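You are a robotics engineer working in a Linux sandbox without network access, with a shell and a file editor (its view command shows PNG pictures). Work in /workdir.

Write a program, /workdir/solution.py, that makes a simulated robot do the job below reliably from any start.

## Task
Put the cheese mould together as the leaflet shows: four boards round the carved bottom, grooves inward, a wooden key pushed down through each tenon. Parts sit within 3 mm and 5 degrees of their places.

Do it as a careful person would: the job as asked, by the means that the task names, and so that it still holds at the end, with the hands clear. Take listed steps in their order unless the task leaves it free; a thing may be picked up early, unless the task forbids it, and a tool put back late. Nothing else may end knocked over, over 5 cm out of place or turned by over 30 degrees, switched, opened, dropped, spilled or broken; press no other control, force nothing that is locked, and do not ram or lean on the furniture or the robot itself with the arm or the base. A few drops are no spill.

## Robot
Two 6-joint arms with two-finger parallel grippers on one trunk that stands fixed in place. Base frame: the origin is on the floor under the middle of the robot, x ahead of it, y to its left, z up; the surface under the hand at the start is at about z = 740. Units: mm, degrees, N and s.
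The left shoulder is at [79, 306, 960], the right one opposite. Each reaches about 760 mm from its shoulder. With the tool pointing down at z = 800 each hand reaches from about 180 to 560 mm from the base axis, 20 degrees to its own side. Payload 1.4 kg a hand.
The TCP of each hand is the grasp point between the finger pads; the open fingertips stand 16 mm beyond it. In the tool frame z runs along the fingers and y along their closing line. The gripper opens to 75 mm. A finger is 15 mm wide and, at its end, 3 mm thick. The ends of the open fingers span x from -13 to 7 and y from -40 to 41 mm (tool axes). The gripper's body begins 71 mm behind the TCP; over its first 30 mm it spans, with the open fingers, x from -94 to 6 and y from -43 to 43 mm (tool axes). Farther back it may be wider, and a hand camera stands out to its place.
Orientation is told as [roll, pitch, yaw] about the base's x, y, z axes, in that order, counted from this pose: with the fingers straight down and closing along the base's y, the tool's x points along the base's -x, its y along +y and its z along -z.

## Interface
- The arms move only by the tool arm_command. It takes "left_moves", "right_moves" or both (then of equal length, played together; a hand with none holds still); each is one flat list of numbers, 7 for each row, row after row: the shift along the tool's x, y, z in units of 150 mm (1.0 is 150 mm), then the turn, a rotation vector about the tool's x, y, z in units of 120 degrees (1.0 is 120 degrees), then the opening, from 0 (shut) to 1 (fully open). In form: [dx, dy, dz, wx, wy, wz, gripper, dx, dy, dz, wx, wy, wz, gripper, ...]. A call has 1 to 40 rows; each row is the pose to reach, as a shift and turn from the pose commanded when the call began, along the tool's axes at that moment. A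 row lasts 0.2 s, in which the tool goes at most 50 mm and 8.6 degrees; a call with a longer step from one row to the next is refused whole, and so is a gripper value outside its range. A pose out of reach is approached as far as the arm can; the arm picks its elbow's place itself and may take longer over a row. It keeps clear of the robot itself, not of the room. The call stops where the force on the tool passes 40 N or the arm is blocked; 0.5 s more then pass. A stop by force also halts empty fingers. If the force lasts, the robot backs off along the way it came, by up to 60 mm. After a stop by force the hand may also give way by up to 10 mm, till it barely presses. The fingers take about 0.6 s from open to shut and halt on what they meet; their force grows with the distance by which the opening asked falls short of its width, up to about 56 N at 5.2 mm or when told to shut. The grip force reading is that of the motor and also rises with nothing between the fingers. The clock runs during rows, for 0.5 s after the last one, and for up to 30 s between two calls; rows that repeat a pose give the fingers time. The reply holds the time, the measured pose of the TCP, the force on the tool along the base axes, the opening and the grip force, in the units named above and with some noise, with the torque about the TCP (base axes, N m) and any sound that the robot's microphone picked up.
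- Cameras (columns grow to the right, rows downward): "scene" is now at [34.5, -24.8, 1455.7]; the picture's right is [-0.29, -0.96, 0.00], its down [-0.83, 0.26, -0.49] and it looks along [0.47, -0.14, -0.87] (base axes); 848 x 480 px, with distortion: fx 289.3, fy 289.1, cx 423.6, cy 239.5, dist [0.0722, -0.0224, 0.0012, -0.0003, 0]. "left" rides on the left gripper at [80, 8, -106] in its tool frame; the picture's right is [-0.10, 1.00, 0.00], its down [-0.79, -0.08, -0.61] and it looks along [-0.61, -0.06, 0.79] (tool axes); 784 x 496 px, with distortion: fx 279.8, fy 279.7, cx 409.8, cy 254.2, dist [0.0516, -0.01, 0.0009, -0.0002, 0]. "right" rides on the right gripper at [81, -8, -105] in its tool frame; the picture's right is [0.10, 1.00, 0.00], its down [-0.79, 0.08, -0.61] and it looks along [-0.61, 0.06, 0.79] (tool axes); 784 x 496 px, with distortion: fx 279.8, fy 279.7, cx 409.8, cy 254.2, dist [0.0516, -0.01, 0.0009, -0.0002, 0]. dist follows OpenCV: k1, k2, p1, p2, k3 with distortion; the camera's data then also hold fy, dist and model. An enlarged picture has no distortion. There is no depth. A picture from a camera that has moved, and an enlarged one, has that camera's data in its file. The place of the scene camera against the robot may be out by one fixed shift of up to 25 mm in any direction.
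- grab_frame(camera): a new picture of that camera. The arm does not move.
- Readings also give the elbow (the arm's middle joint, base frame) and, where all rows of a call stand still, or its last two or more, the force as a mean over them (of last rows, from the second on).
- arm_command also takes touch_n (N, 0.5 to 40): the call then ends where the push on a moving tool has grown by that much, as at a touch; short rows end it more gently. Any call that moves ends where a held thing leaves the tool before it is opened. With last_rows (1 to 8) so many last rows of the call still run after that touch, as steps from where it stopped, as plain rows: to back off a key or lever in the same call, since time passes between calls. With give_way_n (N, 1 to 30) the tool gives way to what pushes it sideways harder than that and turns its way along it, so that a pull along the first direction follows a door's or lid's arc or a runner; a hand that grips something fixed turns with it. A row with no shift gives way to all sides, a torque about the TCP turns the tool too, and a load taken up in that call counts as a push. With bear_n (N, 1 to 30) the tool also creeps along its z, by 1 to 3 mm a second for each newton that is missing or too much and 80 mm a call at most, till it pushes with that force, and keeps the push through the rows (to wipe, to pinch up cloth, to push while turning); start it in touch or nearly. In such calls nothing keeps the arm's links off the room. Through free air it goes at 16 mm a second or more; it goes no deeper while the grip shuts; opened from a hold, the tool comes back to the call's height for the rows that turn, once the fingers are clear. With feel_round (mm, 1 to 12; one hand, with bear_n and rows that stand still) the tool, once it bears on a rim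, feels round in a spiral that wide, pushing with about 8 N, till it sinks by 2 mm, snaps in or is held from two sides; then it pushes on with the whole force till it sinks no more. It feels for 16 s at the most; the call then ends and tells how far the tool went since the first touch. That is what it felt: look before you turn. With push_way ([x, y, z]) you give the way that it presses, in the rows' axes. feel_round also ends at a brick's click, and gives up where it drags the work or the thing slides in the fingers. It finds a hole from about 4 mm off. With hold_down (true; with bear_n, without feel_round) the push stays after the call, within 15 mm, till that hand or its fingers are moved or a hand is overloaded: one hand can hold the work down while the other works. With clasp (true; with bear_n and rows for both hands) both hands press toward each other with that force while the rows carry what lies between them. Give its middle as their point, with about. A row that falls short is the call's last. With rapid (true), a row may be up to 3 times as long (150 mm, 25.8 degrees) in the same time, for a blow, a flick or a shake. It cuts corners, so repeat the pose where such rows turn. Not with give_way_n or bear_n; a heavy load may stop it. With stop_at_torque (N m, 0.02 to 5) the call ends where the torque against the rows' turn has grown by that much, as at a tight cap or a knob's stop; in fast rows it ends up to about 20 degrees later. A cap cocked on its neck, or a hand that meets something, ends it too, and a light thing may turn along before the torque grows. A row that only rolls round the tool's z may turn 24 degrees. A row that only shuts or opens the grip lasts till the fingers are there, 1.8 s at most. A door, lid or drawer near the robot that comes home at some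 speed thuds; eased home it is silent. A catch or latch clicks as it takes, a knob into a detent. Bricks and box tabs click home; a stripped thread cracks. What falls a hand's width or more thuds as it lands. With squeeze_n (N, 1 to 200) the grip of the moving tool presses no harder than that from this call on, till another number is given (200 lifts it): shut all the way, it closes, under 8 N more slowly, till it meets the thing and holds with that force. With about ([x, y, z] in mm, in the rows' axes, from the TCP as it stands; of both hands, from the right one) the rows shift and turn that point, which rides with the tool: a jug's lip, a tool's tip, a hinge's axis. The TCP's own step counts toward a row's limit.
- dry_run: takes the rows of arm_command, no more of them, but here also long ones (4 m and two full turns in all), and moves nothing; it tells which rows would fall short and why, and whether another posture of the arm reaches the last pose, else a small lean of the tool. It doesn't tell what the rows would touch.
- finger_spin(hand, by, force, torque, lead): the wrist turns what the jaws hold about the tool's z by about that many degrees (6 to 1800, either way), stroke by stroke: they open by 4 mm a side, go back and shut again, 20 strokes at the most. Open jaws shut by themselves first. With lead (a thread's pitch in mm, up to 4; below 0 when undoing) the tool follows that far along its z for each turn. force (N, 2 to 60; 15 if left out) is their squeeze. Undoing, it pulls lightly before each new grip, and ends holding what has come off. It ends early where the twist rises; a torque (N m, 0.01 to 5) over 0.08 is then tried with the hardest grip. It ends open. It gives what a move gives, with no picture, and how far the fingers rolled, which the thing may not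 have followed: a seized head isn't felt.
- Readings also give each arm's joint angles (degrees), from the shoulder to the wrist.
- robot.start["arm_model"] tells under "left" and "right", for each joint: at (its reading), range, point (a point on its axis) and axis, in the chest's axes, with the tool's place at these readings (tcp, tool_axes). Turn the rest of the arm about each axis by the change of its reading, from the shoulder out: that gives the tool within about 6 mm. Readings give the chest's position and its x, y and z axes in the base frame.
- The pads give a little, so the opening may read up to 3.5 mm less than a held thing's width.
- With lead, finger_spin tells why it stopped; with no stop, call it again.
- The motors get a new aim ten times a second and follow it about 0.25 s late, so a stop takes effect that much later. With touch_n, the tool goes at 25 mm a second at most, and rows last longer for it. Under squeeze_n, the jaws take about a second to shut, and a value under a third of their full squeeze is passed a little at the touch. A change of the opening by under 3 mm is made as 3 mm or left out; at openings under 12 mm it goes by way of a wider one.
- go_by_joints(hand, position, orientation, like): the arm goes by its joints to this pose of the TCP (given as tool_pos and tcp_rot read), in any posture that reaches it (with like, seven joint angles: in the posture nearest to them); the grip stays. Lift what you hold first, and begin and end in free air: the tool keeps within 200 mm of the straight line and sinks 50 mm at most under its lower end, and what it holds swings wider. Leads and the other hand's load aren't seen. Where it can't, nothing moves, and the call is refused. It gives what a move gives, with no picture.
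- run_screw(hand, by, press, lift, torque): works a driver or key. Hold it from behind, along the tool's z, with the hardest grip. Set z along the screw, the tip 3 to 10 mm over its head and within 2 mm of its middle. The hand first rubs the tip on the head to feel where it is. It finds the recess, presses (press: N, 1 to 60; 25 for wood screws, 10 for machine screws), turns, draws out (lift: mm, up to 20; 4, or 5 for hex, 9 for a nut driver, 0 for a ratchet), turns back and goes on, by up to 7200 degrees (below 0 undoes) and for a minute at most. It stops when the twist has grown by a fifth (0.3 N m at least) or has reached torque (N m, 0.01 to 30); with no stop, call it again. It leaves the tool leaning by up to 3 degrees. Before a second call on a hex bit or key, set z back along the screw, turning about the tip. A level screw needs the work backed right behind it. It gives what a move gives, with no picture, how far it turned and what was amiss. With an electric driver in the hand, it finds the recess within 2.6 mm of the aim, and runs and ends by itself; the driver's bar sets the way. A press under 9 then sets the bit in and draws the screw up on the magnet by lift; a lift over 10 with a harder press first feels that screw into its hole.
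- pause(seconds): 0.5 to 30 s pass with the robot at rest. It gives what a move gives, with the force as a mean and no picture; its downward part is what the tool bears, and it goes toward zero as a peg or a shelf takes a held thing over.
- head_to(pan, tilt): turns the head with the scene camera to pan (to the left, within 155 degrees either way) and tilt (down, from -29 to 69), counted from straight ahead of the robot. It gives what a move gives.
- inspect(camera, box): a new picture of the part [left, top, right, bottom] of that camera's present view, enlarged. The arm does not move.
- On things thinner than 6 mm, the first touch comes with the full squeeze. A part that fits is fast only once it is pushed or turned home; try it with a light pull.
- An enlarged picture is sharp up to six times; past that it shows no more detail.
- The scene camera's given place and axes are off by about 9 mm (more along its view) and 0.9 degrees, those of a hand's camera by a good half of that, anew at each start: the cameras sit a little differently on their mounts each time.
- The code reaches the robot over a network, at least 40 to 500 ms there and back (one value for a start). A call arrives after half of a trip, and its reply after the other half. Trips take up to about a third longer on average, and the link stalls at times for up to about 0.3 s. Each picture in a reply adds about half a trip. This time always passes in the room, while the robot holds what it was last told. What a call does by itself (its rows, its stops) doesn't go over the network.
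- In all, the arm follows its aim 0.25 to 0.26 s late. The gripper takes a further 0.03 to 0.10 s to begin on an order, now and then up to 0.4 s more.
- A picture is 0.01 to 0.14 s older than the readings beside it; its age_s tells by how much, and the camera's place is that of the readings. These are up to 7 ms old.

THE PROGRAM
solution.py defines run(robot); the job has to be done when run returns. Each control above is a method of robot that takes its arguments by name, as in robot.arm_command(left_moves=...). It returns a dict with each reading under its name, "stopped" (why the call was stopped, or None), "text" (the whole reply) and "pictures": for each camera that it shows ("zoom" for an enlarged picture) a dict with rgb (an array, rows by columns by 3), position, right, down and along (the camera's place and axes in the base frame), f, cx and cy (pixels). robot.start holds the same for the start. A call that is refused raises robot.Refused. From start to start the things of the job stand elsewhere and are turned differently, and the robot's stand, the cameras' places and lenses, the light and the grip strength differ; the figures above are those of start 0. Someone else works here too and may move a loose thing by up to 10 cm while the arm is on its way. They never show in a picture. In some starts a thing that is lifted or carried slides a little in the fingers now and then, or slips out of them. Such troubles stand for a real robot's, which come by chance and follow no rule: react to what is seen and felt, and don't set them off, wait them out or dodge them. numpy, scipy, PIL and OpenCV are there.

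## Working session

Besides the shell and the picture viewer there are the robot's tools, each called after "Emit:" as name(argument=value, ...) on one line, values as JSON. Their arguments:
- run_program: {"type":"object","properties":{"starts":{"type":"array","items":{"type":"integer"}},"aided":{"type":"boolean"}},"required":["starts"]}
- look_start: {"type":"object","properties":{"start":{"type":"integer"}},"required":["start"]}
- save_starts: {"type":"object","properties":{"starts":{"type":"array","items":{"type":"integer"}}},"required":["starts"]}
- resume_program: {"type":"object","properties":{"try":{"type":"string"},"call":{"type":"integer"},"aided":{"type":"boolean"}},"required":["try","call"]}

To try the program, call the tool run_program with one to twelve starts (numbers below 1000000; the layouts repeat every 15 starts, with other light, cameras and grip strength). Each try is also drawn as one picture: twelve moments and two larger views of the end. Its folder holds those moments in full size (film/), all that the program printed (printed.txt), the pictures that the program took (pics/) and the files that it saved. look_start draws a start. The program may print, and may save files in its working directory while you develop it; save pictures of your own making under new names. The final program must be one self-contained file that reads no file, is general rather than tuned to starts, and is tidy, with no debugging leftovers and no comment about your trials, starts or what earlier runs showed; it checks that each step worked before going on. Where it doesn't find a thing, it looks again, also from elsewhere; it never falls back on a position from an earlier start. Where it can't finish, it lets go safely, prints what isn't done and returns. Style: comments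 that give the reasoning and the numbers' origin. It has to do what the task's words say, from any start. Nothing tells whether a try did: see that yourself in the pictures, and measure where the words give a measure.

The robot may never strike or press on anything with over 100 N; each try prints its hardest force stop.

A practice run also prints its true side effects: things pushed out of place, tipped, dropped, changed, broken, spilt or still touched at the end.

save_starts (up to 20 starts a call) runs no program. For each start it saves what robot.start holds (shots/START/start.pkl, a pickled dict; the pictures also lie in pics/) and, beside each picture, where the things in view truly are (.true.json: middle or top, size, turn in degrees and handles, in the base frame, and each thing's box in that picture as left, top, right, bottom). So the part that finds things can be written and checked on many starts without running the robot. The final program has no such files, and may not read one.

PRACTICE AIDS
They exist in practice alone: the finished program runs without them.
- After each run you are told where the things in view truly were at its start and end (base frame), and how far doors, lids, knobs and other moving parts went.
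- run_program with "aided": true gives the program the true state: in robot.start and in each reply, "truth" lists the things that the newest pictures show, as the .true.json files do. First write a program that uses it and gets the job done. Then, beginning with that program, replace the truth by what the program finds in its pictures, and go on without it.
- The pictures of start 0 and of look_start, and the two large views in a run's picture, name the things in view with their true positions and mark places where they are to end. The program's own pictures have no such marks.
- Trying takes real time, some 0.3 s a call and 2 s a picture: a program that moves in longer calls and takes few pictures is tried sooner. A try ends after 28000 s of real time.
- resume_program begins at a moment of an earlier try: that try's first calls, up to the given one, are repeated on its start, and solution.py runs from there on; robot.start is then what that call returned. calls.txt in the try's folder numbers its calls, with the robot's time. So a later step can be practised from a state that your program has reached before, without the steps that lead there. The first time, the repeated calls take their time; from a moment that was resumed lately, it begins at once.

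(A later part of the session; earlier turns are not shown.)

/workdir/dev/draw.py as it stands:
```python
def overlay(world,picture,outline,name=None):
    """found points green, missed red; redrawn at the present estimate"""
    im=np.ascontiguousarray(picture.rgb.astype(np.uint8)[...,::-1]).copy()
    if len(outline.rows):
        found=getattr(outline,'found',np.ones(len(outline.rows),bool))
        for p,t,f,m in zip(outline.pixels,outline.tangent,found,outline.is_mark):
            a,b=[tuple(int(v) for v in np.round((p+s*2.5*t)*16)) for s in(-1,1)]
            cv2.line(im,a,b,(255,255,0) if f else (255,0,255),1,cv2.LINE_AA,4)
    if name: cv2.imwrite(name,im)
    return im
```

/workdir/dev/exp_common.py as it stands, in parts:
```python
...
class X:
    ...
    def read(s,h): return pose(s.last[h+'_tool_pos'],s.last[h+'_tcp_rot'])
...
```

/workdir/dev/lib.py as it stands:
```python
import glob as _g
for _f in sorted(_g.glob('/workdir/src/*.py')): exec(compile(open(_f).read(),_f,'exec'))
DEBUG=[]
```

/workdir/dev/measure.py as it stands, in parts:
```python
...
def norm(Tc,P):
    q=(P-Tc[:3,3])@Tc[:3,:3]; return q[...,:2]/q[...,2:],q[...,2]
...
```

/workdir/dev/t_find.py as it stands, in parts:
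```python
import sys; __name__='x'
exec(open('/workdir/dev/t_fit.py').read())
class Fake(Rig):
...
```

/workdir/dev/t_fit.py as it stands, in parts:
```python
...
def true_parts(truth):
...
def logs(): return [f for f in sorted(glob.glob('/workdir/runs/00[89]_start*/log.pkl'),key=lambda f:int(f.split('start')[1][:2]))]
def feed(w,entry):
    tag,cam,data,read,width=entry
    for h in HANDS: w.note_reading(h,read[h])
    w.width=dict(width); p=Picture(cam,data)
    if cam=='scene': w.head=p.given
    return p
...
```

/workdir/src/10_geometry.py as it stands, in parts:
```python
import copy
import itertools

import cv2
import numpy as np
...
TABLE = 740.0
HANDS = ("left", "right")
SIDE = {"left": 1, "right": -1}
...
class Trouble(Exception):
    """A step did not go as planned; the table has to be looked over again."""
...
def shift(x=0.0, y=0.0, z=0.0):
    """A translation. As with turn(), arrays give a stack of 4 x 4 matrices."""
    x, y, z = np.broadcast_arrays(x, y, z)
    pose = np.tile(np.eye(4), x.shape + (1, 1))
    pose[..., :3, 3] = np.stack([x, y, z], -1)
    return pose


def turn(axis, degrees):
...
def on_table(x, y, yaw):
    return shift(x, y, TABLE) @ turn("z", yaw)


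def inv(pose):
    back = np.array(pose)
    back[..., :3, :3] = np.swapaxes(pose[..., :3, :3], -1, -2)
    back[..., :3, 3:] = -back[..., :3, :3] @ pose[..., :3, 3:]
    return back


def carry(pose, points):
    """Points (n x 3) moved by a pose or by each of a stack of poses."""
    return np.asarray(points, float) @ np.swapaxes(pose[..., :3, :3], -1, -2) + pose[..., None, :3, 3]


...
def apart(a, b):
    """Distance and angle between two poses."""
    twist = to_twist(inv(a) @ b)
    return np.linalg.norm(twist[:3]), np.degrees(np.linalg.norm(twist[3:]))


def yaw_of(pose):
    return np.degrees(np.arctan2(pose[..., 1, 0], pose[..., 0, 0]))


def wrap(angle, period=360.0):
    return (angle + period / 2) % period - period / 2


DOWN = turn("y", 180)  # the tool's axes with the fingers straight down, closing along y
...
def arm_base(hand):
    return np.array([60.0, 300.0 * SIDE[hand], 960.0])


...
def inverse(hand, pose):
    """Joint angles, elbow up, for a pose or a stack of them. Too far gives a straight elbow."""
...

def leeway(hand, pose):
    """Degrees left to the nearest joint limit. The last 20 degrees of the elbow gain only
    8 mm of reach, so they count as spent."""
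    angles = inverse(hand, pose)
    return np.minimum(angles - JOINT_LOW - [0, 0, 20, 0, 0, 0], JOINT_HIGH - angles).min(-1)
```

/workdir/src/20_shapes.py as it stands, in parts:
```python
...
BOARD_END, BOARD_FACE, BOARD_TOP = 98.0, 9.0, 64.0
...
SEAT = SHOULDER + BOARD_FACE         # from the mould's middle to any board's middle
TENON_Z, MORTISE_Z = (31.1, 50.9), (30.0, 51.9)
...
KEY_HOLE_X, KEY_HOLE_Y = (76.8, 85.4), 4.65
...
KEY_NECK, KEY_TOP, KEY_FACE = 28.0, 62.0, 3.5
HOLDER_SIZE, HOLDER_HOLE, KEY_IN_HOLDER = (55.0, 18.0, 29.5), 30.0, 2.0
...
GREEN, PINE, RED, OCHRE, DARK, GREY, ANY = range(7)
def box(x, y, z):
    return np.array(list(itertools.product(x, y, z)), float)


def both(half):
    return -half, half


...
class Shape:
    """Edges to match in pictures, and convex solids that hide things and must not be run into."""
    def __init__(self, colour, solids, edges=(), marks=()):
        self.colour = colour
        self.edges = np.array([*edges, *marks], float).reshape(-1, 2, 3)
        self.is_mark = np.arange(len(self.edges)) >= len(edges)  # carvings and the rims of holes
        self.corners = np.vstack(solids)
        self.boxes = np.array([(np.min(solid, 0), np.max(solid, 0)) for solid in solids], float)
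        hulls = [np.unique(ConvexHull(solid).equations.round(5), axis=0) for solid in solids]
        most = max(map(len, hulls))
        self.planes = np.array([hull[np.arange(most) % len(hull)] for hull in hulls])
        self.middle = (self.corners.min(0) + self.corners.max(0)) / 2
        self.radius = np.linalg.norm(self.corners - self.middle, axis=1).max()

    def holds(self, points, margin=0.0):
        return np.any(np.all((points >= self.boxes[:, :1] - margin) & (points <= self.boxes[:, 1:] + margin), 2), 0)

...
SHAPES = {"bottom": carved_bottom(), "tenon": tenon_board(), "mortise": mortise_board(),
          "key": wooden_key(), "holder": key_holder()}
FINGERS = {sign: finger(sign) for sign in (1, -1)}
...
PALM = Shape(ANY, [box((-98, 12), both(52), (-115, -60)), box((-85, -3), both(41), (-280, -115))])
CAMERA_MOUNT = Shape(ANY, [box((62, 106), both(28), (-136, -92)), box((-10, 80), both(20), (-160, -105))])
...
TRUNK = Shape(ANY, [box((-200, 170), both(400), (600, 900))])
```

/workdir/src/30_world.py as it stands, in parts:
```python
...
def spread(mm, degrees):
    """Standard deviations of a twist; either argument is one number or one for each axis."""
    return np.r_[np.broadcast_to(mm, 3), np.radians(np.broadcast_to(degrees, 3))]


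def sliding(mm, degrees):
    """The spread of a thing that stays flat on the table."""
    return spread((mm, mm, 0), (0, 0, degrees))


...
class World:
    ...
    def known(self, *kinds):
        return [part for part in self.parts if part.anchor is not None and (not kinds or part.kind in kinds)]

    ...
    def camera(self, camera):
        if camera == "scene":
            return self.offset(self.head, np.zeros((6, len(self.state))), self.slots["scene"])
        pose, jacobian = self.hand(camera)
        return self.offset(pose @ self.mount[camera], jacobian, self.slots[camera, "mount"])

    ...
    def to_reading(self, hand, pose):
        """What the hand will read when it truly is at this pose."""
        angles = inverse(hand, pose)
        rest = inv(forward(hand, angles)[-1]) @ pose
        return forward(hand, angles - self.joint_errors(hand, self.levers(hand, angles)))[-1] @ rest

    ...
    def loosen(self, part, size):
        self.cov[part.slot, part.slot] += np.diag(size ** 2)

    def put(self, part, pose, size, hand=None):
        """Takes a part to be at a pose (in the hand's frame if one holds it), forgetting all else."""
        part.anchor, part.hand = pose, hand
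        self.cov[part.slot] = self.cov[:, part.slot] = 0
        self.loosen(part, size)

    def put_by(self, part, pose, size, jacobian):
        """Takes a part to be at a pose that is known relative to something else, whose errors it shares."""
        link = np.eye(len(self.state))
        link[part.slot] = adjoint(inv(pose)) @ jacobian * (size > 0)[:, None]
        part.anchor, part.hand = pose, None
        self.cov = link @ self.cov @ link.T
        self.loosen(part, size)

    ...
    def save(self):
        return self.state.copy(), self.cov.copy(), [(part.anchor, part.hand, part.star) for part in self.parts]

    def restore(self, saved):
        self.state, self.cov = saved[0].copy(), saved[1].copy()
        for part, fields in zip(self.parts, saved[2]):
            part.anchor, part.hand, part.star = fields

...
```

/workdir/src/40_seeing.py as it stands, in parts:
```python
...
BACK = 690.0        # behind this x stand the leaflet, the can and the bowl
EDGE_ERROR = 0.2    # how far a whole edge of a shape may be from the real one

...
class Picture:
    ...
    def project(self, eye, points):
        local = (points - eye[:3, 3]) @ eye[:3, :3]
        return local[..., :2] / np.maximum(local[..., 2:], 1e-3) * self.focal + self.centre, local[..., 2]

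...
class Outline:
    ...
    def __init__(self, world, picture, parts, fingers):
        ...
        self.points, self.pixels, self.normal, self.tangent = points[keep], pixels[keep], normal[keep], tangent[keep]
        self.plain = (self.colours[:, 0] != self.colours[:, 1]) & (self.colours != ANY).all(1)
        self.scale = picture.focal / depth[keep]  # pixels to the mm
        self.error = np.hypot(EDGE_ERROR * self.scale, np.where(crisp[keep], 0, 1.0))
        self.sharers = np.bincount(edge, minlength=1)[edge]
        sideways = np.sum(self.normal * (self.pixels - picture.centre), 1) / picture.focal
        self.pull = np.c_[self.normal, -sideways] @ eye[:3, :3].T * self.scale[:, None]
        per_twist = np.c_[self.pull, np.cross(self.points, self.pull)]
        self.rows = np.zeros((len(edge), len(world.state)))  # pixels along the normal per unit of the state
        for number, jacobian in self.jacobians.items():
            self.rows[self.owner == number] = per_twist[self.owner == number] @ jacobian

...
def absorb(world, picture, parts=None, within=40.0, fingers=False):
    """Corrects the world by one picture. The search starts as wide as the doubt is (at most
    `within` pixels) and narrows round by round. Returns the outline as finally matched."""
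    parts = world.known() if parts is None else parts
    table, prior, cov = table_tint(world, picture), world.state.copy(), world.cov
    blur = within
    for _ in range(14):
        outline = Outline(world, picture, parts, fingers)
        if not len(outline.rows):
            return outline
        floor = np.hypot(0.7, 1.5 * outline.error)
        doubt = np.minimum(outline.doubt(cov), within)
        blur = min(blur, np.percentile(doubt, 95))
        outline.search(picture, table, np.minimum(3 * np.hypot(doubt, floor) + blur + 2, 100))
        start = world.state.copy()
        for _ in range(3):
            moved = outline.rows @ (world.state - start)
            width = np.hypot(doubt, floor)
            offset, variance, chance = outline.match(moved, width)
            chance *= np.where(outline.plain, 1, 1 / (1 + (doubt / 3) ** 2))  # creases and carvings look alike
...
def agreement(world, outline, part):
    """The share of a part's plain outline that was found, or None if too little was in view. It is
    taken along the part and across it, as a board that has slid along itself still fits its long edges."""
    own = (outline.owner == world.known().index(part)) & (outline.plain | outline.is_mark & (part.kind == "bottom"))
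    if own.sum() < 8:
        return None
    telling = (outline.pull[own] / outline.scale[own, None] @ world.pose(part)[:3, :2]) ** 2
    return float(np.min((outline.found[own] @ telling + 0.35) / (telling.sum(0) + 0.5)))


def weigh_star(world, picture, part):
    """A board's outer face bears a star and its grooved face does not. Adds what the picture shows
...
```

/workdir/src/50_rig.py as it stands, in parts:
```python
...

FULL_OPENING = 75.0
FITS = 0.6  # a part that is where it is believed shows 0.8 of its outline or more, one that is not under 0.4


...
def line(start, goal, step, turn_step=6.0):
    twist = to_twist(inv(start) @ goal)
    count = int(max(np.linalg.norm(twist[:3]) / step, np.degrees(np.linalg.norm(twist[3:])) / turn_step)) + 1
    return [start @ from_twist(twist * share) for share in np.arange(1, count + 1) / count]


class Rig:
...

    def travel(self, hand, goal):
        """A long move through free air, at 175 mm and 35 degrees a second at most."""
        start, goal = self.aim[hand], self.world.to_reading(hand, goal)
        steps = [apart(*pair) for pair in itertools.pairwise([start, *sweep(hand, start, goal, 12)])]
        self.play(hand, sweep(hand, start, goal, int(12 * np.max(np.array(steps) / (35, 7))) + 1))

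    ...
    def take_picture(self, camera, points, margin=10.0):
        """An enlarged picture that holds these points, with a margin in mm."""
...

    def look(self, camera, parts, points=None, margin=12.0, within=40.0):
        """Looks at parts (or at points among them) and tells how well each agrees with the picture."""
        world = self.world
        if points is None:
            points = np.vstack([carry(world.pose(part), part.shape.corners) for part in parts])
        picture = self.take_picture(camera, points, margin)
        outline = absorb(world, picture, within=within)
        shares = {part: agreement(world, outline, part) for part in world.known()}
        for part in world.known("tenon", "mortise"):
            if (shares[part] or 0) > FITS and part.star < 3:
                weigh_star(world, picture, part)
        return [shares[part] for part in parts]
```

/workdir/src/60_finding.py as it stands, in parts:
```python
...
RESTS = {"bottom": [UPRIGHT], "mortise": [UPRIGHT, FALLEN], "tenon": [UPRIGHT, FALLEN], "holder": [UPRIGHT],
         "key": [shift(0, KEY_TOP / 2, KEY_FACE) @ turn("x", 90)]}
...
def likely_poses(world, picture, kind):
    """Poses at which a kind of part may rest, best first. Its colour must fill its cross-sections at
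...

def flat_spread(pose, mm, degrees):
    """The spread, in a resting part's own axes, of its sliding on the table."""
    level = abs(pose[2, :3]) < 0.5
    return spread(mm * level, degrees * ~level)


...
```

```bash
cd /workdir; sed -i '/DEBUG/d' src/*.py; python3 - <<'E'
s=open('src/60_finding.py').read()
a=s.index("def flat_spread"); 
s=s[:a]+'''def try_poses(rig, part, guesses, camera="scene"):
    """Looks closely at each guess (a pose, its spread, and what it is relative to) and keeps the best fit."""
    world = rig.world
    before, best = world.save(), None
    least = 0.45  # parts not yet found may hide some of the outline
    for pose, size, jacobian in guesses:
        world.put_by(part, pose, size, jacobian)
        part.star = 0.0
        picture = rig.take_picture(camera, carry(pose, part.shape.corners), 25)
        share = world_from(world, picture, within=14.0)[part] or 0
        if share > least and apart(pose, world.pose(part))[0] < 45:
            least, best = share, world.save()
        world.restore(before)
        if least > 0.8:
            break
    world.restore(best or before)
    return best is not None


def key_places(world):
    """Where keys may stand: in the holders and in the tenons."""
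    places = [(holder, shift(x, 0, KEY_IN_HOLDER) @ turn("z", 90)) for holder in world.known("holder") for x in both(HOLDER_HOLE)]
    places += [(board, key_seat(end)) for board in world.known("tenon") if is_seated(world, board) for end in (1, -1)]
    return [(world.pose(base) @ place, spread(0.7, (2, 2, 12)), world.part(base)[1]) for base, place in places]


def find_missing(rig, picture):
    world = rig.world

    def vacant(pose, kind):
        middle = carry(pose, [SHAPES[kind].middle + (0, 0, 15 * (kind == "key"))])
        return not any(part.shape.holds(carry(inv(world.pose(part)), middle), 1)[0] for part in world.known())

    for kind in RESTS:
        for part in [part for part in world.parts if part.kind == kind and part.anchor is None]:
            if kind == "key" and try_poses(rig, part, [guess for guess in key_places(world) if vacant(guess[0], kind)]):
                continue
            poses = [pose for pose in likely_poses(world, picture, kind) if vacant(pose, kind)][:4]
            unrelated = np.zeros((6, len(world.state)))
            try_poses(rig, part, [(pose, flat_spread(pose, 40, 10), unrelated) for pose in poses], picture.camera)
'''
open('src/60_finding.py','w').write(s)

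s=open('src/30_world.py').read()
s=s.replace('''def sliding(mm, degrees):
    """The spread of a thing that stays flat on the table."""
    return spread((mm, mm, 0), (0, 0, degrees))
''','''def flat_spread(pose, mm, degrees):
    """The spread, in a resting part's own axes, of its sliding on the table."""
    level = abs(pose[2, :3]) < 0.6
    return spread(mm * level, degrees * ~level)
''')
open('src/30_world.py','w').write(s)

s=open('src/40_seeing.py').read()
s=s.replace("EDGE_ERROR = 0.2 ","FITS = 0.6          # a part that is where it is believed shows 0.8 of its outline or more, others under 0.5\nEDGE_ERROR = 0.2 ")
s+='''

def world_from(world, picture, parts=None, within=40.0):
    """Takes in a picture, and tells for each part how well it agrees."""
    outline = absorb(world, picture, parts, within)
    shares = {part: agreement(world, outline, part) for part in world.known()}
    for board in world.known("tenon", "mortise"):
        if (shares[board] or 0) > FITS and board.star < 3:
            weigh_star(world, picture, board)
    return shares
'''
s=s.replace('''    if own.sum() < 8:''','''    if own.sum() < 10:''')
s=s.replace('''        if not len(outline.rows):
            return outline
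''','''        if not len(outline.rows):
            world.state = prior
            return outline
''')
s=s.replace('''        self.rows = np.zeros((len(edge)''','''        self.found = np.zeros(len(edge), bool)
        self.rows = np.zeros((len(edge)''')
open('src/40_seeing.py','w').write(s)

s=open('src/50_rig.py').read()
s=s.replace("FITS = 0.6  # a part that is where it is believed shows 0.8 of its outline or more, one that is not under 0.4\n","")
a=s.index("    def look(self")
s=s[:a]+'''    def look(self, camera, parts, points=None, margin=12.0):
        """Looks at parts (or at points among them) and returns those that are not where they were
        believed. A part that fits badly may have been nudged or have slid: it is sought round about."""
        world = self.world
        if points is None:
            points = np.vstack([carry(world.pose(part), part.shape.corners) for part in parts])
        picture = self.take_picture(camera, points, margin)
        before = world.save()
        strays = [part for part, share in world_from(world, picture).items() if share is not None and share < FITS]
        if strays:
            world.restore(before)
            for part in strays:
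                world.loosen(part, IN_FINGERS * 3 if part.hand else flat_spread(part.anchor, 6, 5))
            shares = world_from(world, picture)
            strays = [part for part in strays if (shares[part] or 0) < FITS]
        if strays:
            world.restore(before)
            others = [part for part in world.known() if part not in strays]
            world_from(world, picture, others)
        return [part for part in parts if part in strays]

    def see(self, camera, parts, points=None, margin=12.0):
        for part in self.look(camera, parts, points, margin):
            raise Trouble(f"a {part.kind} is not where it was")
'''
s=s.replace("FULL_OPENING = 75.0\n","FULL_OPENING = 75.0\nIN_FINGERS = spread((1.5, 0.1, 1.5), (0.15, 1.5, 0.15))  # a part lies flat on the pads, but may slide on them\n")
s=s.replace('''    def travel(self, hand, goal):
        """A long move through free air, at 175 mm and 35 degrees a second at most."""
''','''    def travel(self, hand, goal, opening=None):
        """A long move through free air, at 175 mm and 35 degrees a second at most."""
        self.opening[hand] = self.opening[hand] if opening is None else opening
''')
open('src/50_rig.py','w').write(s)
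E
cat > src/55_mould.py <<'E'


# ---------------------------------------------------------------- the mould
# It is built where both arms reach it with their fingers straight down: the tenon boards near and
# far, the mortise boards left and right.

SEAT_TURNS = {"tenon": (90, -90), "mortise": (0, 180)}


def mould_frame(world):
    """The bottom's pose, with that one of its four like ways round which faces the robot."""
    pose = world.pose(world.known("bottom")[0])
    return pose @ turn("z", wrap(yaw_of(pose), 90) - yaw_of(pose))


def seats(frame, kind):
    return [frame @ turn("z", angle) @ shift(y=-SEAT) for angle in SEAT_TURNS[kind]]


def key_seat(end):
    """A key's place in a tenon board's frame: its head's shoulders rest on the tenon."""
    return shift(end * np.mean(KEY_HOLE_X), 0, TENON_Z[1] - KEY_NECK) @ turn("z", 90)


def key_seats(world):
    return [(board, end) for board in world.known("tenon") for end in (1, -1)]


def misfit(world, part, seat):
    """Distance and angle from a seat; a key may be either way round."""
    ways = (0, 180) if part.kind == "key" else (0,)
    return min((apart(seat @ turn("z", way), world.pose(part)) for way in ways), key=lambda gap: gap[1])


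def sitter(world, kind, seat, within=(4.5, 6.0)):
    """The part that sits at a seat, if any."""
    return next((part for part in world.known(kind) if not part.hand and np.all(np.less(misfit(world, part, seat), within))), None)


def is_seated(world, part):
    if not world.known("bottom"):
        return False
    if part.kind == "key":
        places = [world.pose(board) @ key_seat(end) for board, end in key_seats(world)]
    else:
        places = seats(mould_frame(world), part.kind)
    return any(sitter(world, part.kind, place) is part for place in places)


def is_upright(pose):
    return pose[2, 2] > 0.9
E
cat > src/70_planning.py <<'E'


# ---------------------------------------------------------------- planning

HOVER = 905.0       # the tool's height on its way: a carried board then clears the seated keys by 30 mm
LEEWAY = 4.0        # degrees kept from the joints' limits, for the arm's errors and for corrections
SITE_X = 350.0      # nearer, a hand's camera would meet the trunk; farther, the far seat is out of reach
BOARD_GRIP = 46.0   # height of the grasp on a board; the fingertips stay 10 mm above the bottom's face
KEY_GRIP = 60.0     # on a key; the fingertips stay 5 mm above the boards when it is seated


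def dots(shape, spacing):
    """Points all over the outside of a shape's solids."""
    points = []
    for solid in shape.solids:
        for a, b, c in solid[ConvexHull(solid).simplices]:
            count = int(max(np.linalg.norm([b - a, c - a, c - b], axis=1)) / spacing) + 1
            points += [a + ((b - a) * i + (c - a) * j) / count for i in range(count + 1) for j in range(count + 1 - i)]
    return np.array(points)[np.unique(np.round(np.array(points) * 2 / spacing), axis=0, return_index=True)[1]]


FINGER_DOTS = {sign: dots(shape, 8) for sign, shape in FINGERS.items()}
BODY_DOTS = np.vstack([dots(PALM, 30), dots(CAMERA_MOUNT, 25)])
PART_DOTS = {kind: dots(shape, 16) for kind, shape in SHAPES.items()}


def hand_dots(pose, opening):
    return carry(pose, np.vstack([FINGER_DOTS[sign] + (0, sign * opening / 2, 0) for sign in (1, -1)] + [BODY_DOTS]))


def obstacles(world, without=()):
    return [(part.shape, world.pose(part)) for part in world.known() if not part.hand and part not in without]


def gap(points, things):
    """The least distance from points to any of the things, up to 60 mm."""
    points, least = np.reshape(points, (-1, 3)), 60.0
    for shape, pose in things:
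        local = carry(inv(pose), points)
        local = local[np.linalg.norm(local - shape.middle, axis=1) < shape.radius + least]
        outside = np.maximum(np.maximum(shape.boxes[:, :1] - local, local - shape.boxes[:, 1:]), 0)
        least = np.linalg.norm(outside, axis=2).min(initial=least)
    return least


def hand_gap(poses, opening, things):
    points = hand_dots(np.array(poses), opening)
    return min(gap(points, things + [(TRUNK, np.eye(4))]), points[..., 2].min() - TABLE + 4, BACK + 25 - points[..., 0].max())


def raised(pose, height=HOVER):
    return shift(z=np.maximum(height - pose[..., 2, 3], 0)) @ pose


def reaches(world, hand, poses):
    """Whether the hand can be at these poses and above them. The arm's own errors count: a pose
    must be in reach as the arm reads it."""
    errors = np.degrees(world.state[world.slots[hand, "zeros"]])
    return np.minimum(leeway(hand, poses, errors), leeway(hand, raised(poses), errors)) > LEEWAY


@dataclass
class Grasp:
    hand: str
    hold: np.ndarray     # the tool in the part's frame, once it is gripped
    take: np.ndarray     # the same as the fingers begin to close; closing rocks or turns the part into the hold
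    opening: float
    cost: float

    def approach(self, pose):
        """The tool's pose at a part, and the one from which it moves straight in."""
        return pose @ self.take, pose @ self.take @ shift(z=-50)


def board_holds(kind, for_seating):
    """Holds on a board's top edge, and their costs. For seating, the tool stands nearly upright
    and a little towards its camera, which then sees the board's near end from straight above."""
    alongs = {"tenon": (5,), "mortise": (22,)}[kind] if for_seating else \\
        {"tenon": (5, -20, 30, 48, -45), "mortise": (22, 0, -30, 50, -55, 75, -75)}[kind]
    pitches = (0, 12) if for_seating else (0, 12, 24, 36, -12, -24)
    return [(turn("z", way) @ shift(-along, 0, BOARD_GRIP) @ turn("y", -pitch) @ DOWN, abs(pitch) / 12 + abs(along) / 30)
            for way in (0, 180) for along in alongs for pitch in pitches]


def board_grasps(kind, for_seating):
    """A board too far away for an upright tool is taken with the fingers leaning across it: it
    rocks onto the pads as they close, about a line below the grasp."""
    grasps = []
    for (hold, cost), lean, hand in itertools.product(board_holds(kind, for_seating), (0, 7, -7, 14, -14, 21, -21, 28, -28), HANDS):
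        take = shift(z=25) @ turn("x", lean) @ shift(z=-25) @ hold
        needed = 2 * BOARD_FACE + 2 * (BOARD_TOP - 25) * abs(np.sin(np.radians(lean)))
        grasps += [Grasp(hand, hold, take, needed + spare, cost + (lean / 9) ** 2 + (spare < 15)) for spare in (20, 11)]
    return grasps


def key_grasps():
    """A key is held by its broad faces. It is loose in the holder's round hole, so it can be taken
    a little askew."""
    return [Grasp(hand, hold, turn("z", twist) @ shift(z=KEY_NECK) @ turn("x", lean) @ shift(z=-KEY_NECK) @ hold, 30,
                  abs(pitch) / 8 + abs(lean) / 4 + abs(twist) / 12)
            for hand, way, pitch in itertools.product(HANDS, (0, 180), (0, 10, 20))
            for hold in [turn("z", way) @ shift(z=KEY_GRIP) @ turn("y", -pitch) @ DOWN]
            for lean, twist in itertools.product((0, 4, -4, 8, -8), (0, 12, -12))]


def workable(world, part, pose, grasps, things=None, most=1):
    """The cheapest of the grasps that reach a part at this pose and keep clear of the others."""
    things = obstacles(world, [part]) if things is None else things
    found = []
    for hand in HANDS:
        own = [grasp for grasp in grasps if grasp.hand == hand]
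        tools = pose @ np.array([grasp.take for grasp in own]).reshape(-1, 4, 4)
        found += itertools.compress(own, reaches(world, hand, tools))
    rated = []
    for grasp in sorted(found, key=lambda grasp: grasp.cost):
        if len(rated) >= most and grasp.cost > rated[most - 1].cost:
            break
        room = hand_gap(grasp.approach(pose), grasp.opening, things)
        if room > 2:
            rated = sorted(rated + [replace(grasp, cost=grasp.cost + max(12 - room, 0) / 2)], key=lambda g: g.cost)
    return rated[:most]


def seating_poses(kind, seat):
    """Where a part must be able to go to be seated: the seat, and where its way in begins."""
    start = {"tenon": shift(y=-25), "mortise": shift(y=-60), "key": shift(z=45)}[kind]
    return np.array([seat, seat @ start])


def seating_grasps(world, kind, seat):
    """Those that can bring a part of this kind into the seat."""
    grasps = key_grasps() if kind == "key" else board_grasps(kind, for_seating=True)
    ways = [seat @ turn("z", way) for way in ((0, 180) if kind == "key" else (0,))]
    verdicts = {}
    for grasp in grasps:
        if (grasp.hand, grasp.hold.tobytes()) not in verdicts:
            tools = [seating_poses(kind, way) @ grasp.hold for way in ways]
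            verdicts[grasp.hand, grasp.hold.tobytes()] = any(
                reaches(world, grasp.hand, poses).all() and hand_gap(poses, 30, []) > 8 for poses in tools)
    # The arm on the seat's own side is less stretched, and so steadier.
    across = (seat[1, 3] - mould_frame(world)[1, 3]) / SEAT
    return [replace(grasp, cost=grasp.cost - SIDE[grasp.hand] * across / 2)
            for grasp in grasps if verdicts[grasp.hand, grasp.hold.tobytes()]]


def keep_clear(frame):
    """The ground that building the mould takes: the mortise boards come from beyond the tenons' tips."""
    return Shape(ANY, [box(both(BOARD_END + 8), both(BOARD_END + 58), (0, BOARD_TOP))]), frame


def drag_way(start, site, via):
    """The bottom's poses on its way to the site."""
    corners = [start] + ([on_table(*via, yaw_of(start) / 2)] if via else []) + [site]
    return [pose for a, b in itertools.pairwise(corners) for pose in line(a, b, 12)]


def choose_site(world):
    """The site and the bottom's way there. The holders stay where they are; the fewer boards
    have to be moved, the better."""
    start, fixed = mould_frame(world), obstacles(world, world.known("bottom", "tenon", "mortise"))
    boards = [carry(world.pose(board), PART_DOTS[board.kind]) for board in world.known("tenon", "mortise")]
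    fixed_dots = np.vstack([carry(world.pose(part), PART_DOTS[part.kind]) for part in world.known("holder", "key")])
    options = []
    for y, via in itertools.product((0, 15, -15, 30, -30, 45, -45, 60, -60, 80, -80), (None, (start[0, 3], 0), (SITE_X, start[1, 3]))):
        site = on_table(SITE_X, y, 0)
        way = drag_way(start, site, via)
        taken = [keep_clear(site)] + [(SHAPES["bottom"], pose) for pose in way]
        crowding = max(10 - gap(fixed_dots, taken[:1]), 0) + max(15 - gap(carry(np.array(way), PART_DOTS["bottom"]), fixed), 0)
        moves = sum(gap(points, taken) < 12 for points in boards)
        options.append((2 * crowding + moves + (y / 35) ** 2 + 0.7 * bool(via), site, way))
    return min(options, key=lambda option: option[0])[1:]


def parking(world, board, reserved, wanted):
    """A grasp, and a free place to stand a board, from where the wanted grasps can take it. Each
    of their lists stands for one seat; the more of them are served, the better."""
    things, pose = obstacles(world, [board]), world.pose(board)
    takes = [grasp for hand in HANDS for way in (1, -1) for grasp in workable(
        world, board, pose, [grasp for grasp in board_grasps(board.kind, False)
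                             if grasp.hand == hand and grasp.hold[1, 1] * way > 0], things, most=6)]
    x, y, yaw = [axis.ravel() for axis in np.meshgrid(np.arange(250, 580, 30), np.arange(-540, 541, 30), np.arange(0, 360, 15))]
    places = on_table(x, y, yaw)
    corners = carry(places, board.shape.corners)
    places = places[(corners[..., 0].min(1) > 215) & (corners[..., 0].max(1) < 640) & (abs(corners[..., 1]).max(1) < 560)
                    & (abs(corners[..., 1] - np.mean([world.pose(h)[1, 3] for h in world.known("holder")])).max(1) < 520)]
    cost = np.linalg.norm(places[:, :2, 3] - pose[:2, 3], axis=1) / 150
    for grasps in wanted:
        plain = [grasp for grasp in grasps if np.allclose(grasp.take, grasp.hold) and grasp.opening > 35]
        cost += np.min([np.where(reaches(world, g.hand, places @ g.take), g.cost, 8) for g in plain] + [8 + 0 * cost], 0)
    setting = np.array([np.where(reaches(world, g.hand, places @ g.hold), g.cost, np.inf) for g in takes] + [cost + np.inf])
    cost += setting.min(0)
    for room in (40, 25, 12):  # the fingers need about 25 mm beside the board
        for n in np.argsort(cost)[:np.isfinite(cost).sum()]:
            if gap(carry(places[n], PART_DOTS[board.kind][::3]), things + reserved) > room:
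                grasp = takes[setting[:, n].argmin()]
                if hand_gap([places[n] @ grasp.hold], 40, things) > 6:
                    return grasp, places[n]
    raise Trouble(f"no way to move a {board.kind} board")
E
python3 - <<'E'
s=open('/workdir/src/10_geometry.py').read()
s=s.replace("import copy\nimport itertools\n","import itertools\nfrom dataclasses import dataclass, replace\n")
s=s.replace("def leeway(hand, pose):","def leeway(hand, pose, errors):").replace("    angles = inverse(hand, pose)\n    return np.minimum","    angles = inverse(hand, pose) - errors\n    return np.minimum")
open('/workdir/src/10_geometry.py','w').write(s)
s=open('/workdir/src/20_shapes.py').read()
s=s.replace("        self.colour = colour\n","        self.colour, self.solids = colour, solids\n")
open('/workdir/src/20_shapes.py','w').write(s)
E
cat > dev/t_plan.py <<'E'
import sys; __name__='x'
exec(open('/workdir/dev/t_fit.py').read())
def layout(s):
    import json
    st=pickle.load(open(f'/workdir/shots/{s}/start.pkl','rb')); T={}
    for f in glob.glob(f'/workdir/shots/{s}/pics/*.true.json'):
        d=json.load(open(f))
        for e in (d if isinstance(d,list) else d.get('things',d)): T[(e['name'],tuple(e['centre']))]=e
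    w=World(st)
    for k,pose in true_parts(list(T.values())):
        part=next(p for p in w.parts if p.kind==k and p.anchor is None); w.put(part,pose,spread(.1,.1))
    return w
def desc(g):
    z=g.take[:3,2]; return '%s(c%.1f p%.0f l%.0f o%.0f)'%(g.hand[0],g.cost,np.degrees(np.arcsin(abs(z[0]))),np.degrees(np.arcsin(abs(z[1]))),g.opening)
for s in map(int,sys.argv[1:]):
    w=layout(s); t=time.time(); site,way=choose_site(w); out=['y%.0f n%d'%(site[1,3],len(way))]
    taken=[keep_clear(site)]+[(SHAPES['bottom'],p) for p in way[::2]]
    bottom=w.known('bottom')[0]
    try:
        for b in w.known('tenon','mortise'):
            if gap(carry(w.pose(b),PART_DOTS[b.kind]),taken)<12:
                g,pl=parking(w,b,taken,[seating_grasps(w,b.kind,x) for x in seats(site,b.kind)]); b.anchor=pl; out.append('clear %s %s>%.0f,%.0f'%(b.kind[0],desc(g),*pl[:2,3]))
        bottom.anchor=site
        for kind in('tenon','mortise'):
            B=w.known(kind); S=seats(site,kind); G=[seating_grasps(w,kind,x) for x in S]
            C={(i,j):workable(w,B[i],w.pose(B[i]),G[j]) for i in(0,1) for j in(0,1)}
            perm=min([((0,0),(1,1)),((0,1),(1,0))],key=lambda p:sum(C[k][0].cost if C[k] else 15 for k in p))
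            for i,j in sorted(perm,key=lambda k:not C[k]):
                for hop in range(3):
                    g=workable(w,B[i],w.pose(B[i]),G[j])
                    if g: break
                    g,pl=parking(w,B[i],taken[:1],[G[j]]); B[i].anchor=pl; out.append('PARK %s>%.0f,%.0f'%(desc(g),*pl[:2,3]))
                out.append('%s%d %s'%(kind[0].upper(),j,desc(g[0]))); B[i].anchor=S[j]
        for k in w.known('key'):
            side=np.sign(k.anchor[1,3]-np.mean([h.anchor[1,3] for h in w.known('holder')]))
            seat=site@shift(67,81*side,23); g=workable(w,k,w.pose(k),seating_grasps(w,'key',seat),obstacles(w,[k])); out.append('K%.1f'%g[0].cost if g else 'K NONE')
    except Trouble as e: out.append(str(e))
    print(s,'t%.0f'%(time.time()-t),'; '.join(out),flush=True)
E
export OMP_NUM_THREADS=1; (python3 dev/t_plan.py 0 1 2 3 4 5 6 7 > /tmp/a.txt 2>&1 &  python3 dev/t_plan.py 8 9 10 11 12 13 14 > /tmp/b.txt 2>&1; wait); cat /tmp/a.txt /tmp/b.txt
```

```text
Traceback (most recent call last):
  File "/workdir/dev/t_plan.py", line 2, in <module>
    exec(open('/workdir/dev/t_fit.py').read())
    ~~~~^^^^^^^^^^^^^^^^^^^^^^^^^^^^^^^^^^^^^^
  File "<string>", line 1, in <module>
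  File "<string>", line 2, in <module>
  File "/workdir/src/70_planning.py", line 78
    alongs = {"tenon": (5,), "mortise": (22,)}[kind] if for_seating else \\
                                                                          ^
SyntaxError: unexpected character after line continuation character
Traceback (most recent call last):
  File "/workdir/dev/t_plan.py", line 2, in <module>
    exec(open('/workdir/dev/t_fit.py').read())
    ~~~~^^^^^^^^^^^^^^^^^^^^^^^^^^^^^^^^^^^^^^
  File "<string>", line 1, in <module>
  File "<string>", line 2, in <module>
  File "/workdir/src/70_planning.py", line 78
    alongs = {"tenon": (5,), "mortise": (22,)}[kind] if for_seating else \\
                                                                          ^
SyntaxError: unexpected character after line continuation character
```

```bash
cd /workdir; python3 - <<'E'
s=open('src/70_planning.py').read()
a=s.index('    alongs = {"tenon": (5,)'); b=s.index("    pitches = ")
s=s[:a]+'''    alongs = {"tenon": (5, -20, 30, 48, -45), "mortise": (22, 0, -30, 50, -55, 75, -75)}[kind][:1 if for_seating else None]
'''+s[b:]
open('src/70_planning.py','w').write(s)
E
export OMP_NUM_THREADS=1; (python3 dev/t_plan.py 0 1 2 3 4 5 6 7 > /tmp/a.txt 2>&1 &  python3 dev/t_plan.py 8 9 10 11 12 13 14 > /tmp/b.txt 2>&1; wait); cat /tmp/a.txt /tmp/b.txt
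```

```text
Traceback (most recent call last):
  File "/workdir/dev/t_plan.py", line 33, in <module>
    out.append('%s%d %s'%(kind[0].upper(),j,desc(g[0]))); B[i].anchor=S[j]
                                                 ~^^^
TypeError: 'Grasp' object is not subscriptable
8 t1 y0 n18; T1 l(c5.6 p0 l21 o66); PARK r(c2.8 p24 l6 o48)>400,-300; T0 r(c1.2 p12 l0 o38); M0 r(c0.2 p0 l0 o38); PARK l(c0.0 p0 l0 o38)>520,180; M1 l(c0.2 p0 l0 o38); K-0.6; K0.4; K-0.6; K0.4
Traceback (most recent call last):
  File "/workdir/dev/t_plan.py", line 33, in <module>
    out.append('%s%d %s'%(kind[0].upper(),j,desc(g[0]))); B[i].anchor=S[j]
                                                 ~^^^
TypeError: 'Grasp' object is not subscriptable
```

```bash
cd /workdir; sed -i 's/    except Trouble as e/    except (Trouble,TypeError) as e/' dev/t_plan.py; sed -i "s/out.append('PARK %s>%.0f,%.0f'%(desc(g),\*pl\[:2,3\]))/out.append('PARK%d[%d] %s>%.0f,%.0f,%.0f'%(j,len(G[j]),desc(g),*pl[:2,3],yaw_of(pl)))/" dev/t_plan.py; export OMP_NUM_THREADS=1; (python3 dev/t_plan.py 0 1 2 3  > /tmp/a.txt 2>&1 &  python3 dev/t_plan.py 9 10 11 > /tmp/b.txt 2>&1; wait); cat /tmp/a.txt /tmp/b.txt
```

```text
0 t1 y-45 n18; T1 r(c0.2 p0 l0 o38); PARK0[36] l(c3.9 p0 l14 o57)>550,270,120; PARK0[36] l(c1.2 p12 l0 o38)>550,270,-150; PARK0[36] l(c1.2 p12 l0 o38)>550,270,-150; 'Grasp' object is not subscriptable
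1 t2 y0 n13; clear t l(c0.2 p0 l0 o38)>310,300; T1 l(c0.2 p0 l0 o38); T0 r(c1.2 p12 l0 o38); M1 l(c9.9 p0 l28 o75); PARK0[36] l(c2.0 p24 l0 o38)>550,210,-30; PARK0[36] l(c1.7 p12 l0 o38)>550,210,-30; PARK0[36] l(c1.7 p12 l0 o38)>550,210,-30; 'Grasp' object is not subscriptable
2 t1 y0 n12; clear m l(c0.0 p0 l0 o38)>430,210; T0 r(c10.8 p12 l27 o75); T1 r(c2.6 p0 l14 o57); M1 l(c0.2 p0 l0 o38); M0 r(c0.2 p0 l0 o38); K-0.6; K0.4; K-0.6; K0.4
3 t1 y0 n15; clear m l(c2.0 p24 l0 o38)>490,210; T1 r(c0.2 p0 l0 o38); PARK0[36] r(c2.6 p0 l14 o57)>520,-210,-90; T0 r(c1.2 p12 l0 o38); M1 l(c0.2 p0 l0 o38); PARK0[36] r(c2.0 p24 l0 o38)>460,-390,-120; M0 r(c0.2 p0 l0 o38); K-0.6; K1.4; K-0.6; K4.9
9 t1 y-30 n12; T1 r(c0.2 p0 l0 o38); PARK0[18] l(c0.2 p0 l0 o38)>340,270,-30; PARK0[18] l(c0.2 p0 l0 o38)>340,270,60; PARK0[18] l(c0.2 p0 l0 o38)>340,270,-135; 'Grasp' object is not subscriptable
10 t1 y0 n6; PARK0[36] l(c2.2 p24 l0 o38)>520,180,150; T0 l(c1.2 p12 l0 o38); PARK1[72] l(c3.8 p36 l6 o48)>520,120,-75; T1 l(c1.2 p12 l0 o38); M1 l(c0.2 p0 l0 o38); PARK0[36] r(c0.0 p0 l0 o38)>400,-300,-90; M0 r(c0.2 p0 l0 o38); K-0.6; K0.4; K-0.6; K0.4
11 t2 y45 n9; clear t l(c0.8 p0 l7 o48)>400,330; T0 l(c1.8 p12 l7 o48); T1 l(c0.2 p0 l0 o38); M0 l(c2.8 p12 l7 o48); PARK1[36] r(c3.0 p36 l0 o38)>550,-240,60; PARK1[36] r(c1.3 p0 l7 o48)>520,-240,0; PARK1[36] r(c0.7 p0 l0 o38)>520,-240,-15; 'Grasp' object is not subscriptable
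```

```bash
cd /workdir; python3 - <<'E'
s=open('src/70_planning.py').read()
a=s.index("def parking(")
s=s[:a]+'''def cheapest(world, places, grasps):
    """For each place, what each grasp costs there, as far as reach alone tells."""
    return np.array([np.where(reaches(world, grasp.hand, places @ grasp.take), grasp.cost, np.inf) for grasp in grasps]
                    + [np.full(len(places), np.inf)])


def parking(world, board, reserved, wanted):
    """A grasp, and a free place to stand a board, from where the wanted grasps can take it. Each
    of their lists stands for one seat; the more of them are served, the better."""
    things, pose = obstacles(world, [board]), world.pose(board)
    general = board_grasps(board.kind, for_seating=False)
    takes = [grasp for hand in HANDS for way in (1, -1) for grasp in workable(
        world, board, pose, [grasp for grasp in general if grasp.hand == hand and grasp.hold[1, 1] * way > 0], things, most=10)]
    x, y, yaw = [axis.ravel() for axis in np.meshgrid(np.arange(260, 590, 30), np.arange(-510, 511, 30), np.arange(0, 360, 15))]
    places = on_table(x, y, yaw)
    corners = carry(places, board.shape.corners)
    aside = corners[..., 1] - np.mean([world.pose(holder)[1, 3] for holder in world.known("holder")])  # from the table's middle
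    places = places[(corners[..., 0].min(1) > 215) & (corners[..., 0].max(1) < 650) & (abs(aside).max(1) < 520)]
    setting = cheapest(world, places, [replace(grasp, take=grasp.hold) for grasp in takes])
    places, setting = places[setting.min(0) < np.inf], setting[:, setting.min(0) < np.inf]
    cost = setting.min(0) + np.linalg.norm(places[:, :2, 3] - pose[:2, 3], axis=1) / 200
    for grasps in wanted:
        # A place that serves no wanted grasp is still a gain if it is nearer to the hand that is wanted.
        away = np.min([np.linalg.norm(places[:, :2, 3] - arm_base(grasp.hand)[:2], axis=1) for grasp in grasps], 0)
        direct = cheapest(world, places, [grasp for grasp in grasps if grasp.cost < 3.5]).min(0)
        cost += np.minimum(direct, 6 + np.maximum(away, 400) / 25) / len(wanted)
    best = None
    for n in np.argsort(cost):
        if best and cost[n] > best[0]:
            break
        room = gap(carry(places[n], PART_DOTS[board.kind][::3]), things + reserved)
        total, grasp = cost[n] + max(45 - room, 0) / 6, takes[setting[:, n].argmin()]
        if room > 15 and (not best or total < best[0]) and hand_gap([places[n] @ grasp.hold], 40, things) > 8:
            best = total, grasp, places[n]
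    if not best:
        raise Trouble(f"no way to move a {board.kind} board")
    return best[1:]
'''
s=s.replace('''    return [replace(grasp, cost=grasp.cost - SIDE[grasp.hand] * across / 2)
            for grasp in grasps if verdicts[grasp.hand, grasp.hold.tobytes()]]''','''    return [replace(grasp, cost=grasp.cost - SIDE[grasp.hand] * across / 2)
            for grasp in grasps if verdicts[grasp.hand, grasp.hold.tobytes()] and grasp.cost < 7]''')
open('src/70_planning.py','w').write(s)
E
export OMP_NUM_THREADS=1; (python3 dev/t_plan.py 0 1 2 3 4 5 6 7 > /tmp/a.txt 2>&1 &  python3 dev/t_plan.py 8 9 10 11 12 13 14 > /tmp/b.txt 2>&1; wait); cat /tmp/a.txt /tmp/b.txt | sed 's/ p0 l0 o38//g; s/ o[0-9]*)/)/g'
```

```text
0 t1 y-45 n18; T1 r(c0.2); PARK0[26] l(c6.4 p36 l11)>560,-60,120; T0 r(c2.6 p0 l14); M1 l(c0.2); PARK0[22] r(c5.4 p0 l21)>530,-270,90; M0 r(c0.2); K-0.6; K-0.6; K-0.6; K-0.6
1 t1 y0 n13; clear t l(c0.2)>320,300; T1 l(c0.2); T0 r(c1.2 p12 l0); PARK0[22] l(c3.0 p36 l0)>530,0,-75; M0 r(c2.7 p0 l14); PARK1[22] l(c9.7 p0 l28)>530,180,-90; M1 l(c0.2); K-0.6; K0.4; K-0.6; K0.4
2 t1 y0 n12; clear m l(c0.0)>320,210; T1 r(c2.6 p0 l14); PARK0[24] l(c5.2 p36 l6)>290,-300,-75; T0 r(c1.2 p12 l0); M1 l(c0.2); M0 r(c0.2); K-0.6; K0.4; K-0.6; K0.4
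3 t1 y0 n15; clear m l(c2.0 p24 l0)>350,210; T1 r(c0.2); PARK0[24] r(c2.6 p0 l14)>530,-240,-90; T0 r(c1.2 p12 l0); M1 l(c0.2); PARK0[22] r(c2.0 p24 l0)>440,-420,60; M0 r(c0.2); K-0.6; K1.4; K-0.6; K4.9
4 t1 y0 n13; clear t l(c1.6 p0 l7)>410,300; T0 l(c1.2 p12 l0); T1 r(c3.6 p12 l14); M1 l(c1.8 p12 l7); M0 r(c0.2); K-0.6; K0.4; K-0.6; K0.4
5 t3 y0 n11; clear t l(c0.2)>320,300; clear m l(c0.0)>260,330; T1 l(c0.2); PARK0[24] l(c3.0 p24 l0)>380,300,75; T0 l(c1.2 p12 l0); M1 l(c0.2); PARK0[22] r(c9.7 p0 l28)>530,-180,90; M0 r(c0.8 p0 l7); K-0.6; K-0.6; K-0.6; K-0.6
6 t2 y0 n19; clear m l(c1.6 p12 l7)>320,270; clear m r(c1.6 p12 l7)>320,-210; T1 l(c1.2 p12 l0); T0 r(c6.6 p12 l21); M1 l(c0.2); M0 r(c0.2); K-0.6; K-0.6; K-0.6; K-0.6
7 t1 y15 n8; clear m l(c0.0)>320,330; T0 l(c3.6 p12 l14); T1 r(c1.8 p12 l7); M1 l(c0.2); PARK0[32] r(c4.4 p24 l13)>560,-390,60; M0 r(c0.8 p0 l7); K-0.6; K-0.6; K-0.6; K-0.6
8 t1 y0 n18; T1 l(c5.6 p0 l21); PARK0[24] r(c2.8 p24 l6)>380,-300,90; T0 r(c1.2 p12 l0); M0 r(c0.2); PARK1[22] l(c0.0)>410,300,90; M1 l(c0.2); K-0.6; K0.4; K-0.6; K0.4
9 t2 y-30 n12; T1 r(c0.2); PARK0[12] r(c4.6 p36 l0)>380,-300,-30; T0 r(c1.2 p12 l0); PARK0[22] l(c1.0 p12 l0)>320,180,-15; M0 r(c3.4 p0 l14); PARK1[32] r(c10.7 p0 l28)>470,-330,150; M1 r(c2.2 p12 l0); K-0.6; K0.4; K-0.6; K0.4
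10 t1 y0 n6; PARK0[24] l(c2.2 p24 l0)>530,180,150; T0 l(c1.2 p12 l0); PARK1[52] l(c3.8 p36 l6)>530,120,-90; T1 l(c0.8 p0 l7); M1 l(c0.2); PARK0[22] r(c0.0)>410,-300,105; M0 r(c0.2); K-0.6; K0.4; K-0.6; K0.4
11 t1 y45 n9; clear t l(c0.8 p0 l7)>380,360; T0 l(c1.8 p12 l7); T1 l(c0.2); M0 l(c2.8 p12 l7); PARK1[22] r(c3.7 p36 l0)>500,60,90; M1 l(c0.8 p0 l7); K-0.6; K-0.6; K-0.6; K-0.6
12 t3 y0 n25; clear m l(c0.0)>260,330; T1 l(c1.2 p12 l0); T0 r(c1.2 p12 l0); M1 l(c0.2); PARK0[22] r(c5.7 p36 l6)>380,-270,-30; M0 r(c0.2); K-0.6; K0.4; K-0.6; K0.4
13 t1 y45 n16; clear t l(c0.2)>290,360; T1 l(c0.2); T0 l(c0.2); M1 l(c0.2); M0 r(c6.2 p0 l21); K-0.6; K-0.6; K-0.6; K-0.6
14 t3 y0 n27; clear t r(c0.2)>320,-300; clear t r(c0.2)>530,-330; clear m r(c2.0 p24 l0)>260,-300; T0 r(c1.2 p12 l0); T1 r(c0.2); M0 r(c0.2); PARK1[22] l(c0.0)>350,450,105; M1 l(c0.2); K-0.6; K-0.6; K-0.6; K-0.6
```

```bash
cd /workdir; cat > dev/t_trunk.py <<'E'
import sys; __name__='x'
exec(open('/workdir/dev/t_fit.py').read())
ims=[]
for f in [logs()[5]]:
    st,truth,log=pickle.load(open(f,'rb')); w=World(st)
    for k,pose in true_parts(truth):
        part=next(p for p in w.parts if p.kind==k and p.anchor is None); w.put(part,pose,flat_spread(pose,.5,.5) if k!='key' else spread(.7,2))
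    for n,e in enumerate(log):
        p=feed(w,e); absorb(w,p,parts=[] if e[0]=='fingers' else None,fingers=e[0]=='fingers')
        if n in(0,11):
            eye=w.camera(p.camera)[0]; im=np.ascontiguousarray((255*(p.rgb/255)**.6).astype(np.uint8)[...,::-1])
            for (x,z),c in(((165,890),(0,0,255)),((165,840),(0,255,255)),((165,790),(0,255,0)),((700,740),(255,0,255))):
                P=np.c_[np.full(81,x),np.linspace(-400,400,81),np.full(81,z)]; u,d=p.project(eye,P)
                for q in u[d>20]:
                    if abs(q).max()<3000: cv2.circle(im,tuple(int(v) for v in q),1,c,-1)
            ims.append(cv2.resize(im,(848,500)))
cv2.imwrite('/tmp/s.png',np.hstack(ims))
E
python3 dev/t_trunk.py
```

```text
(no output)
```

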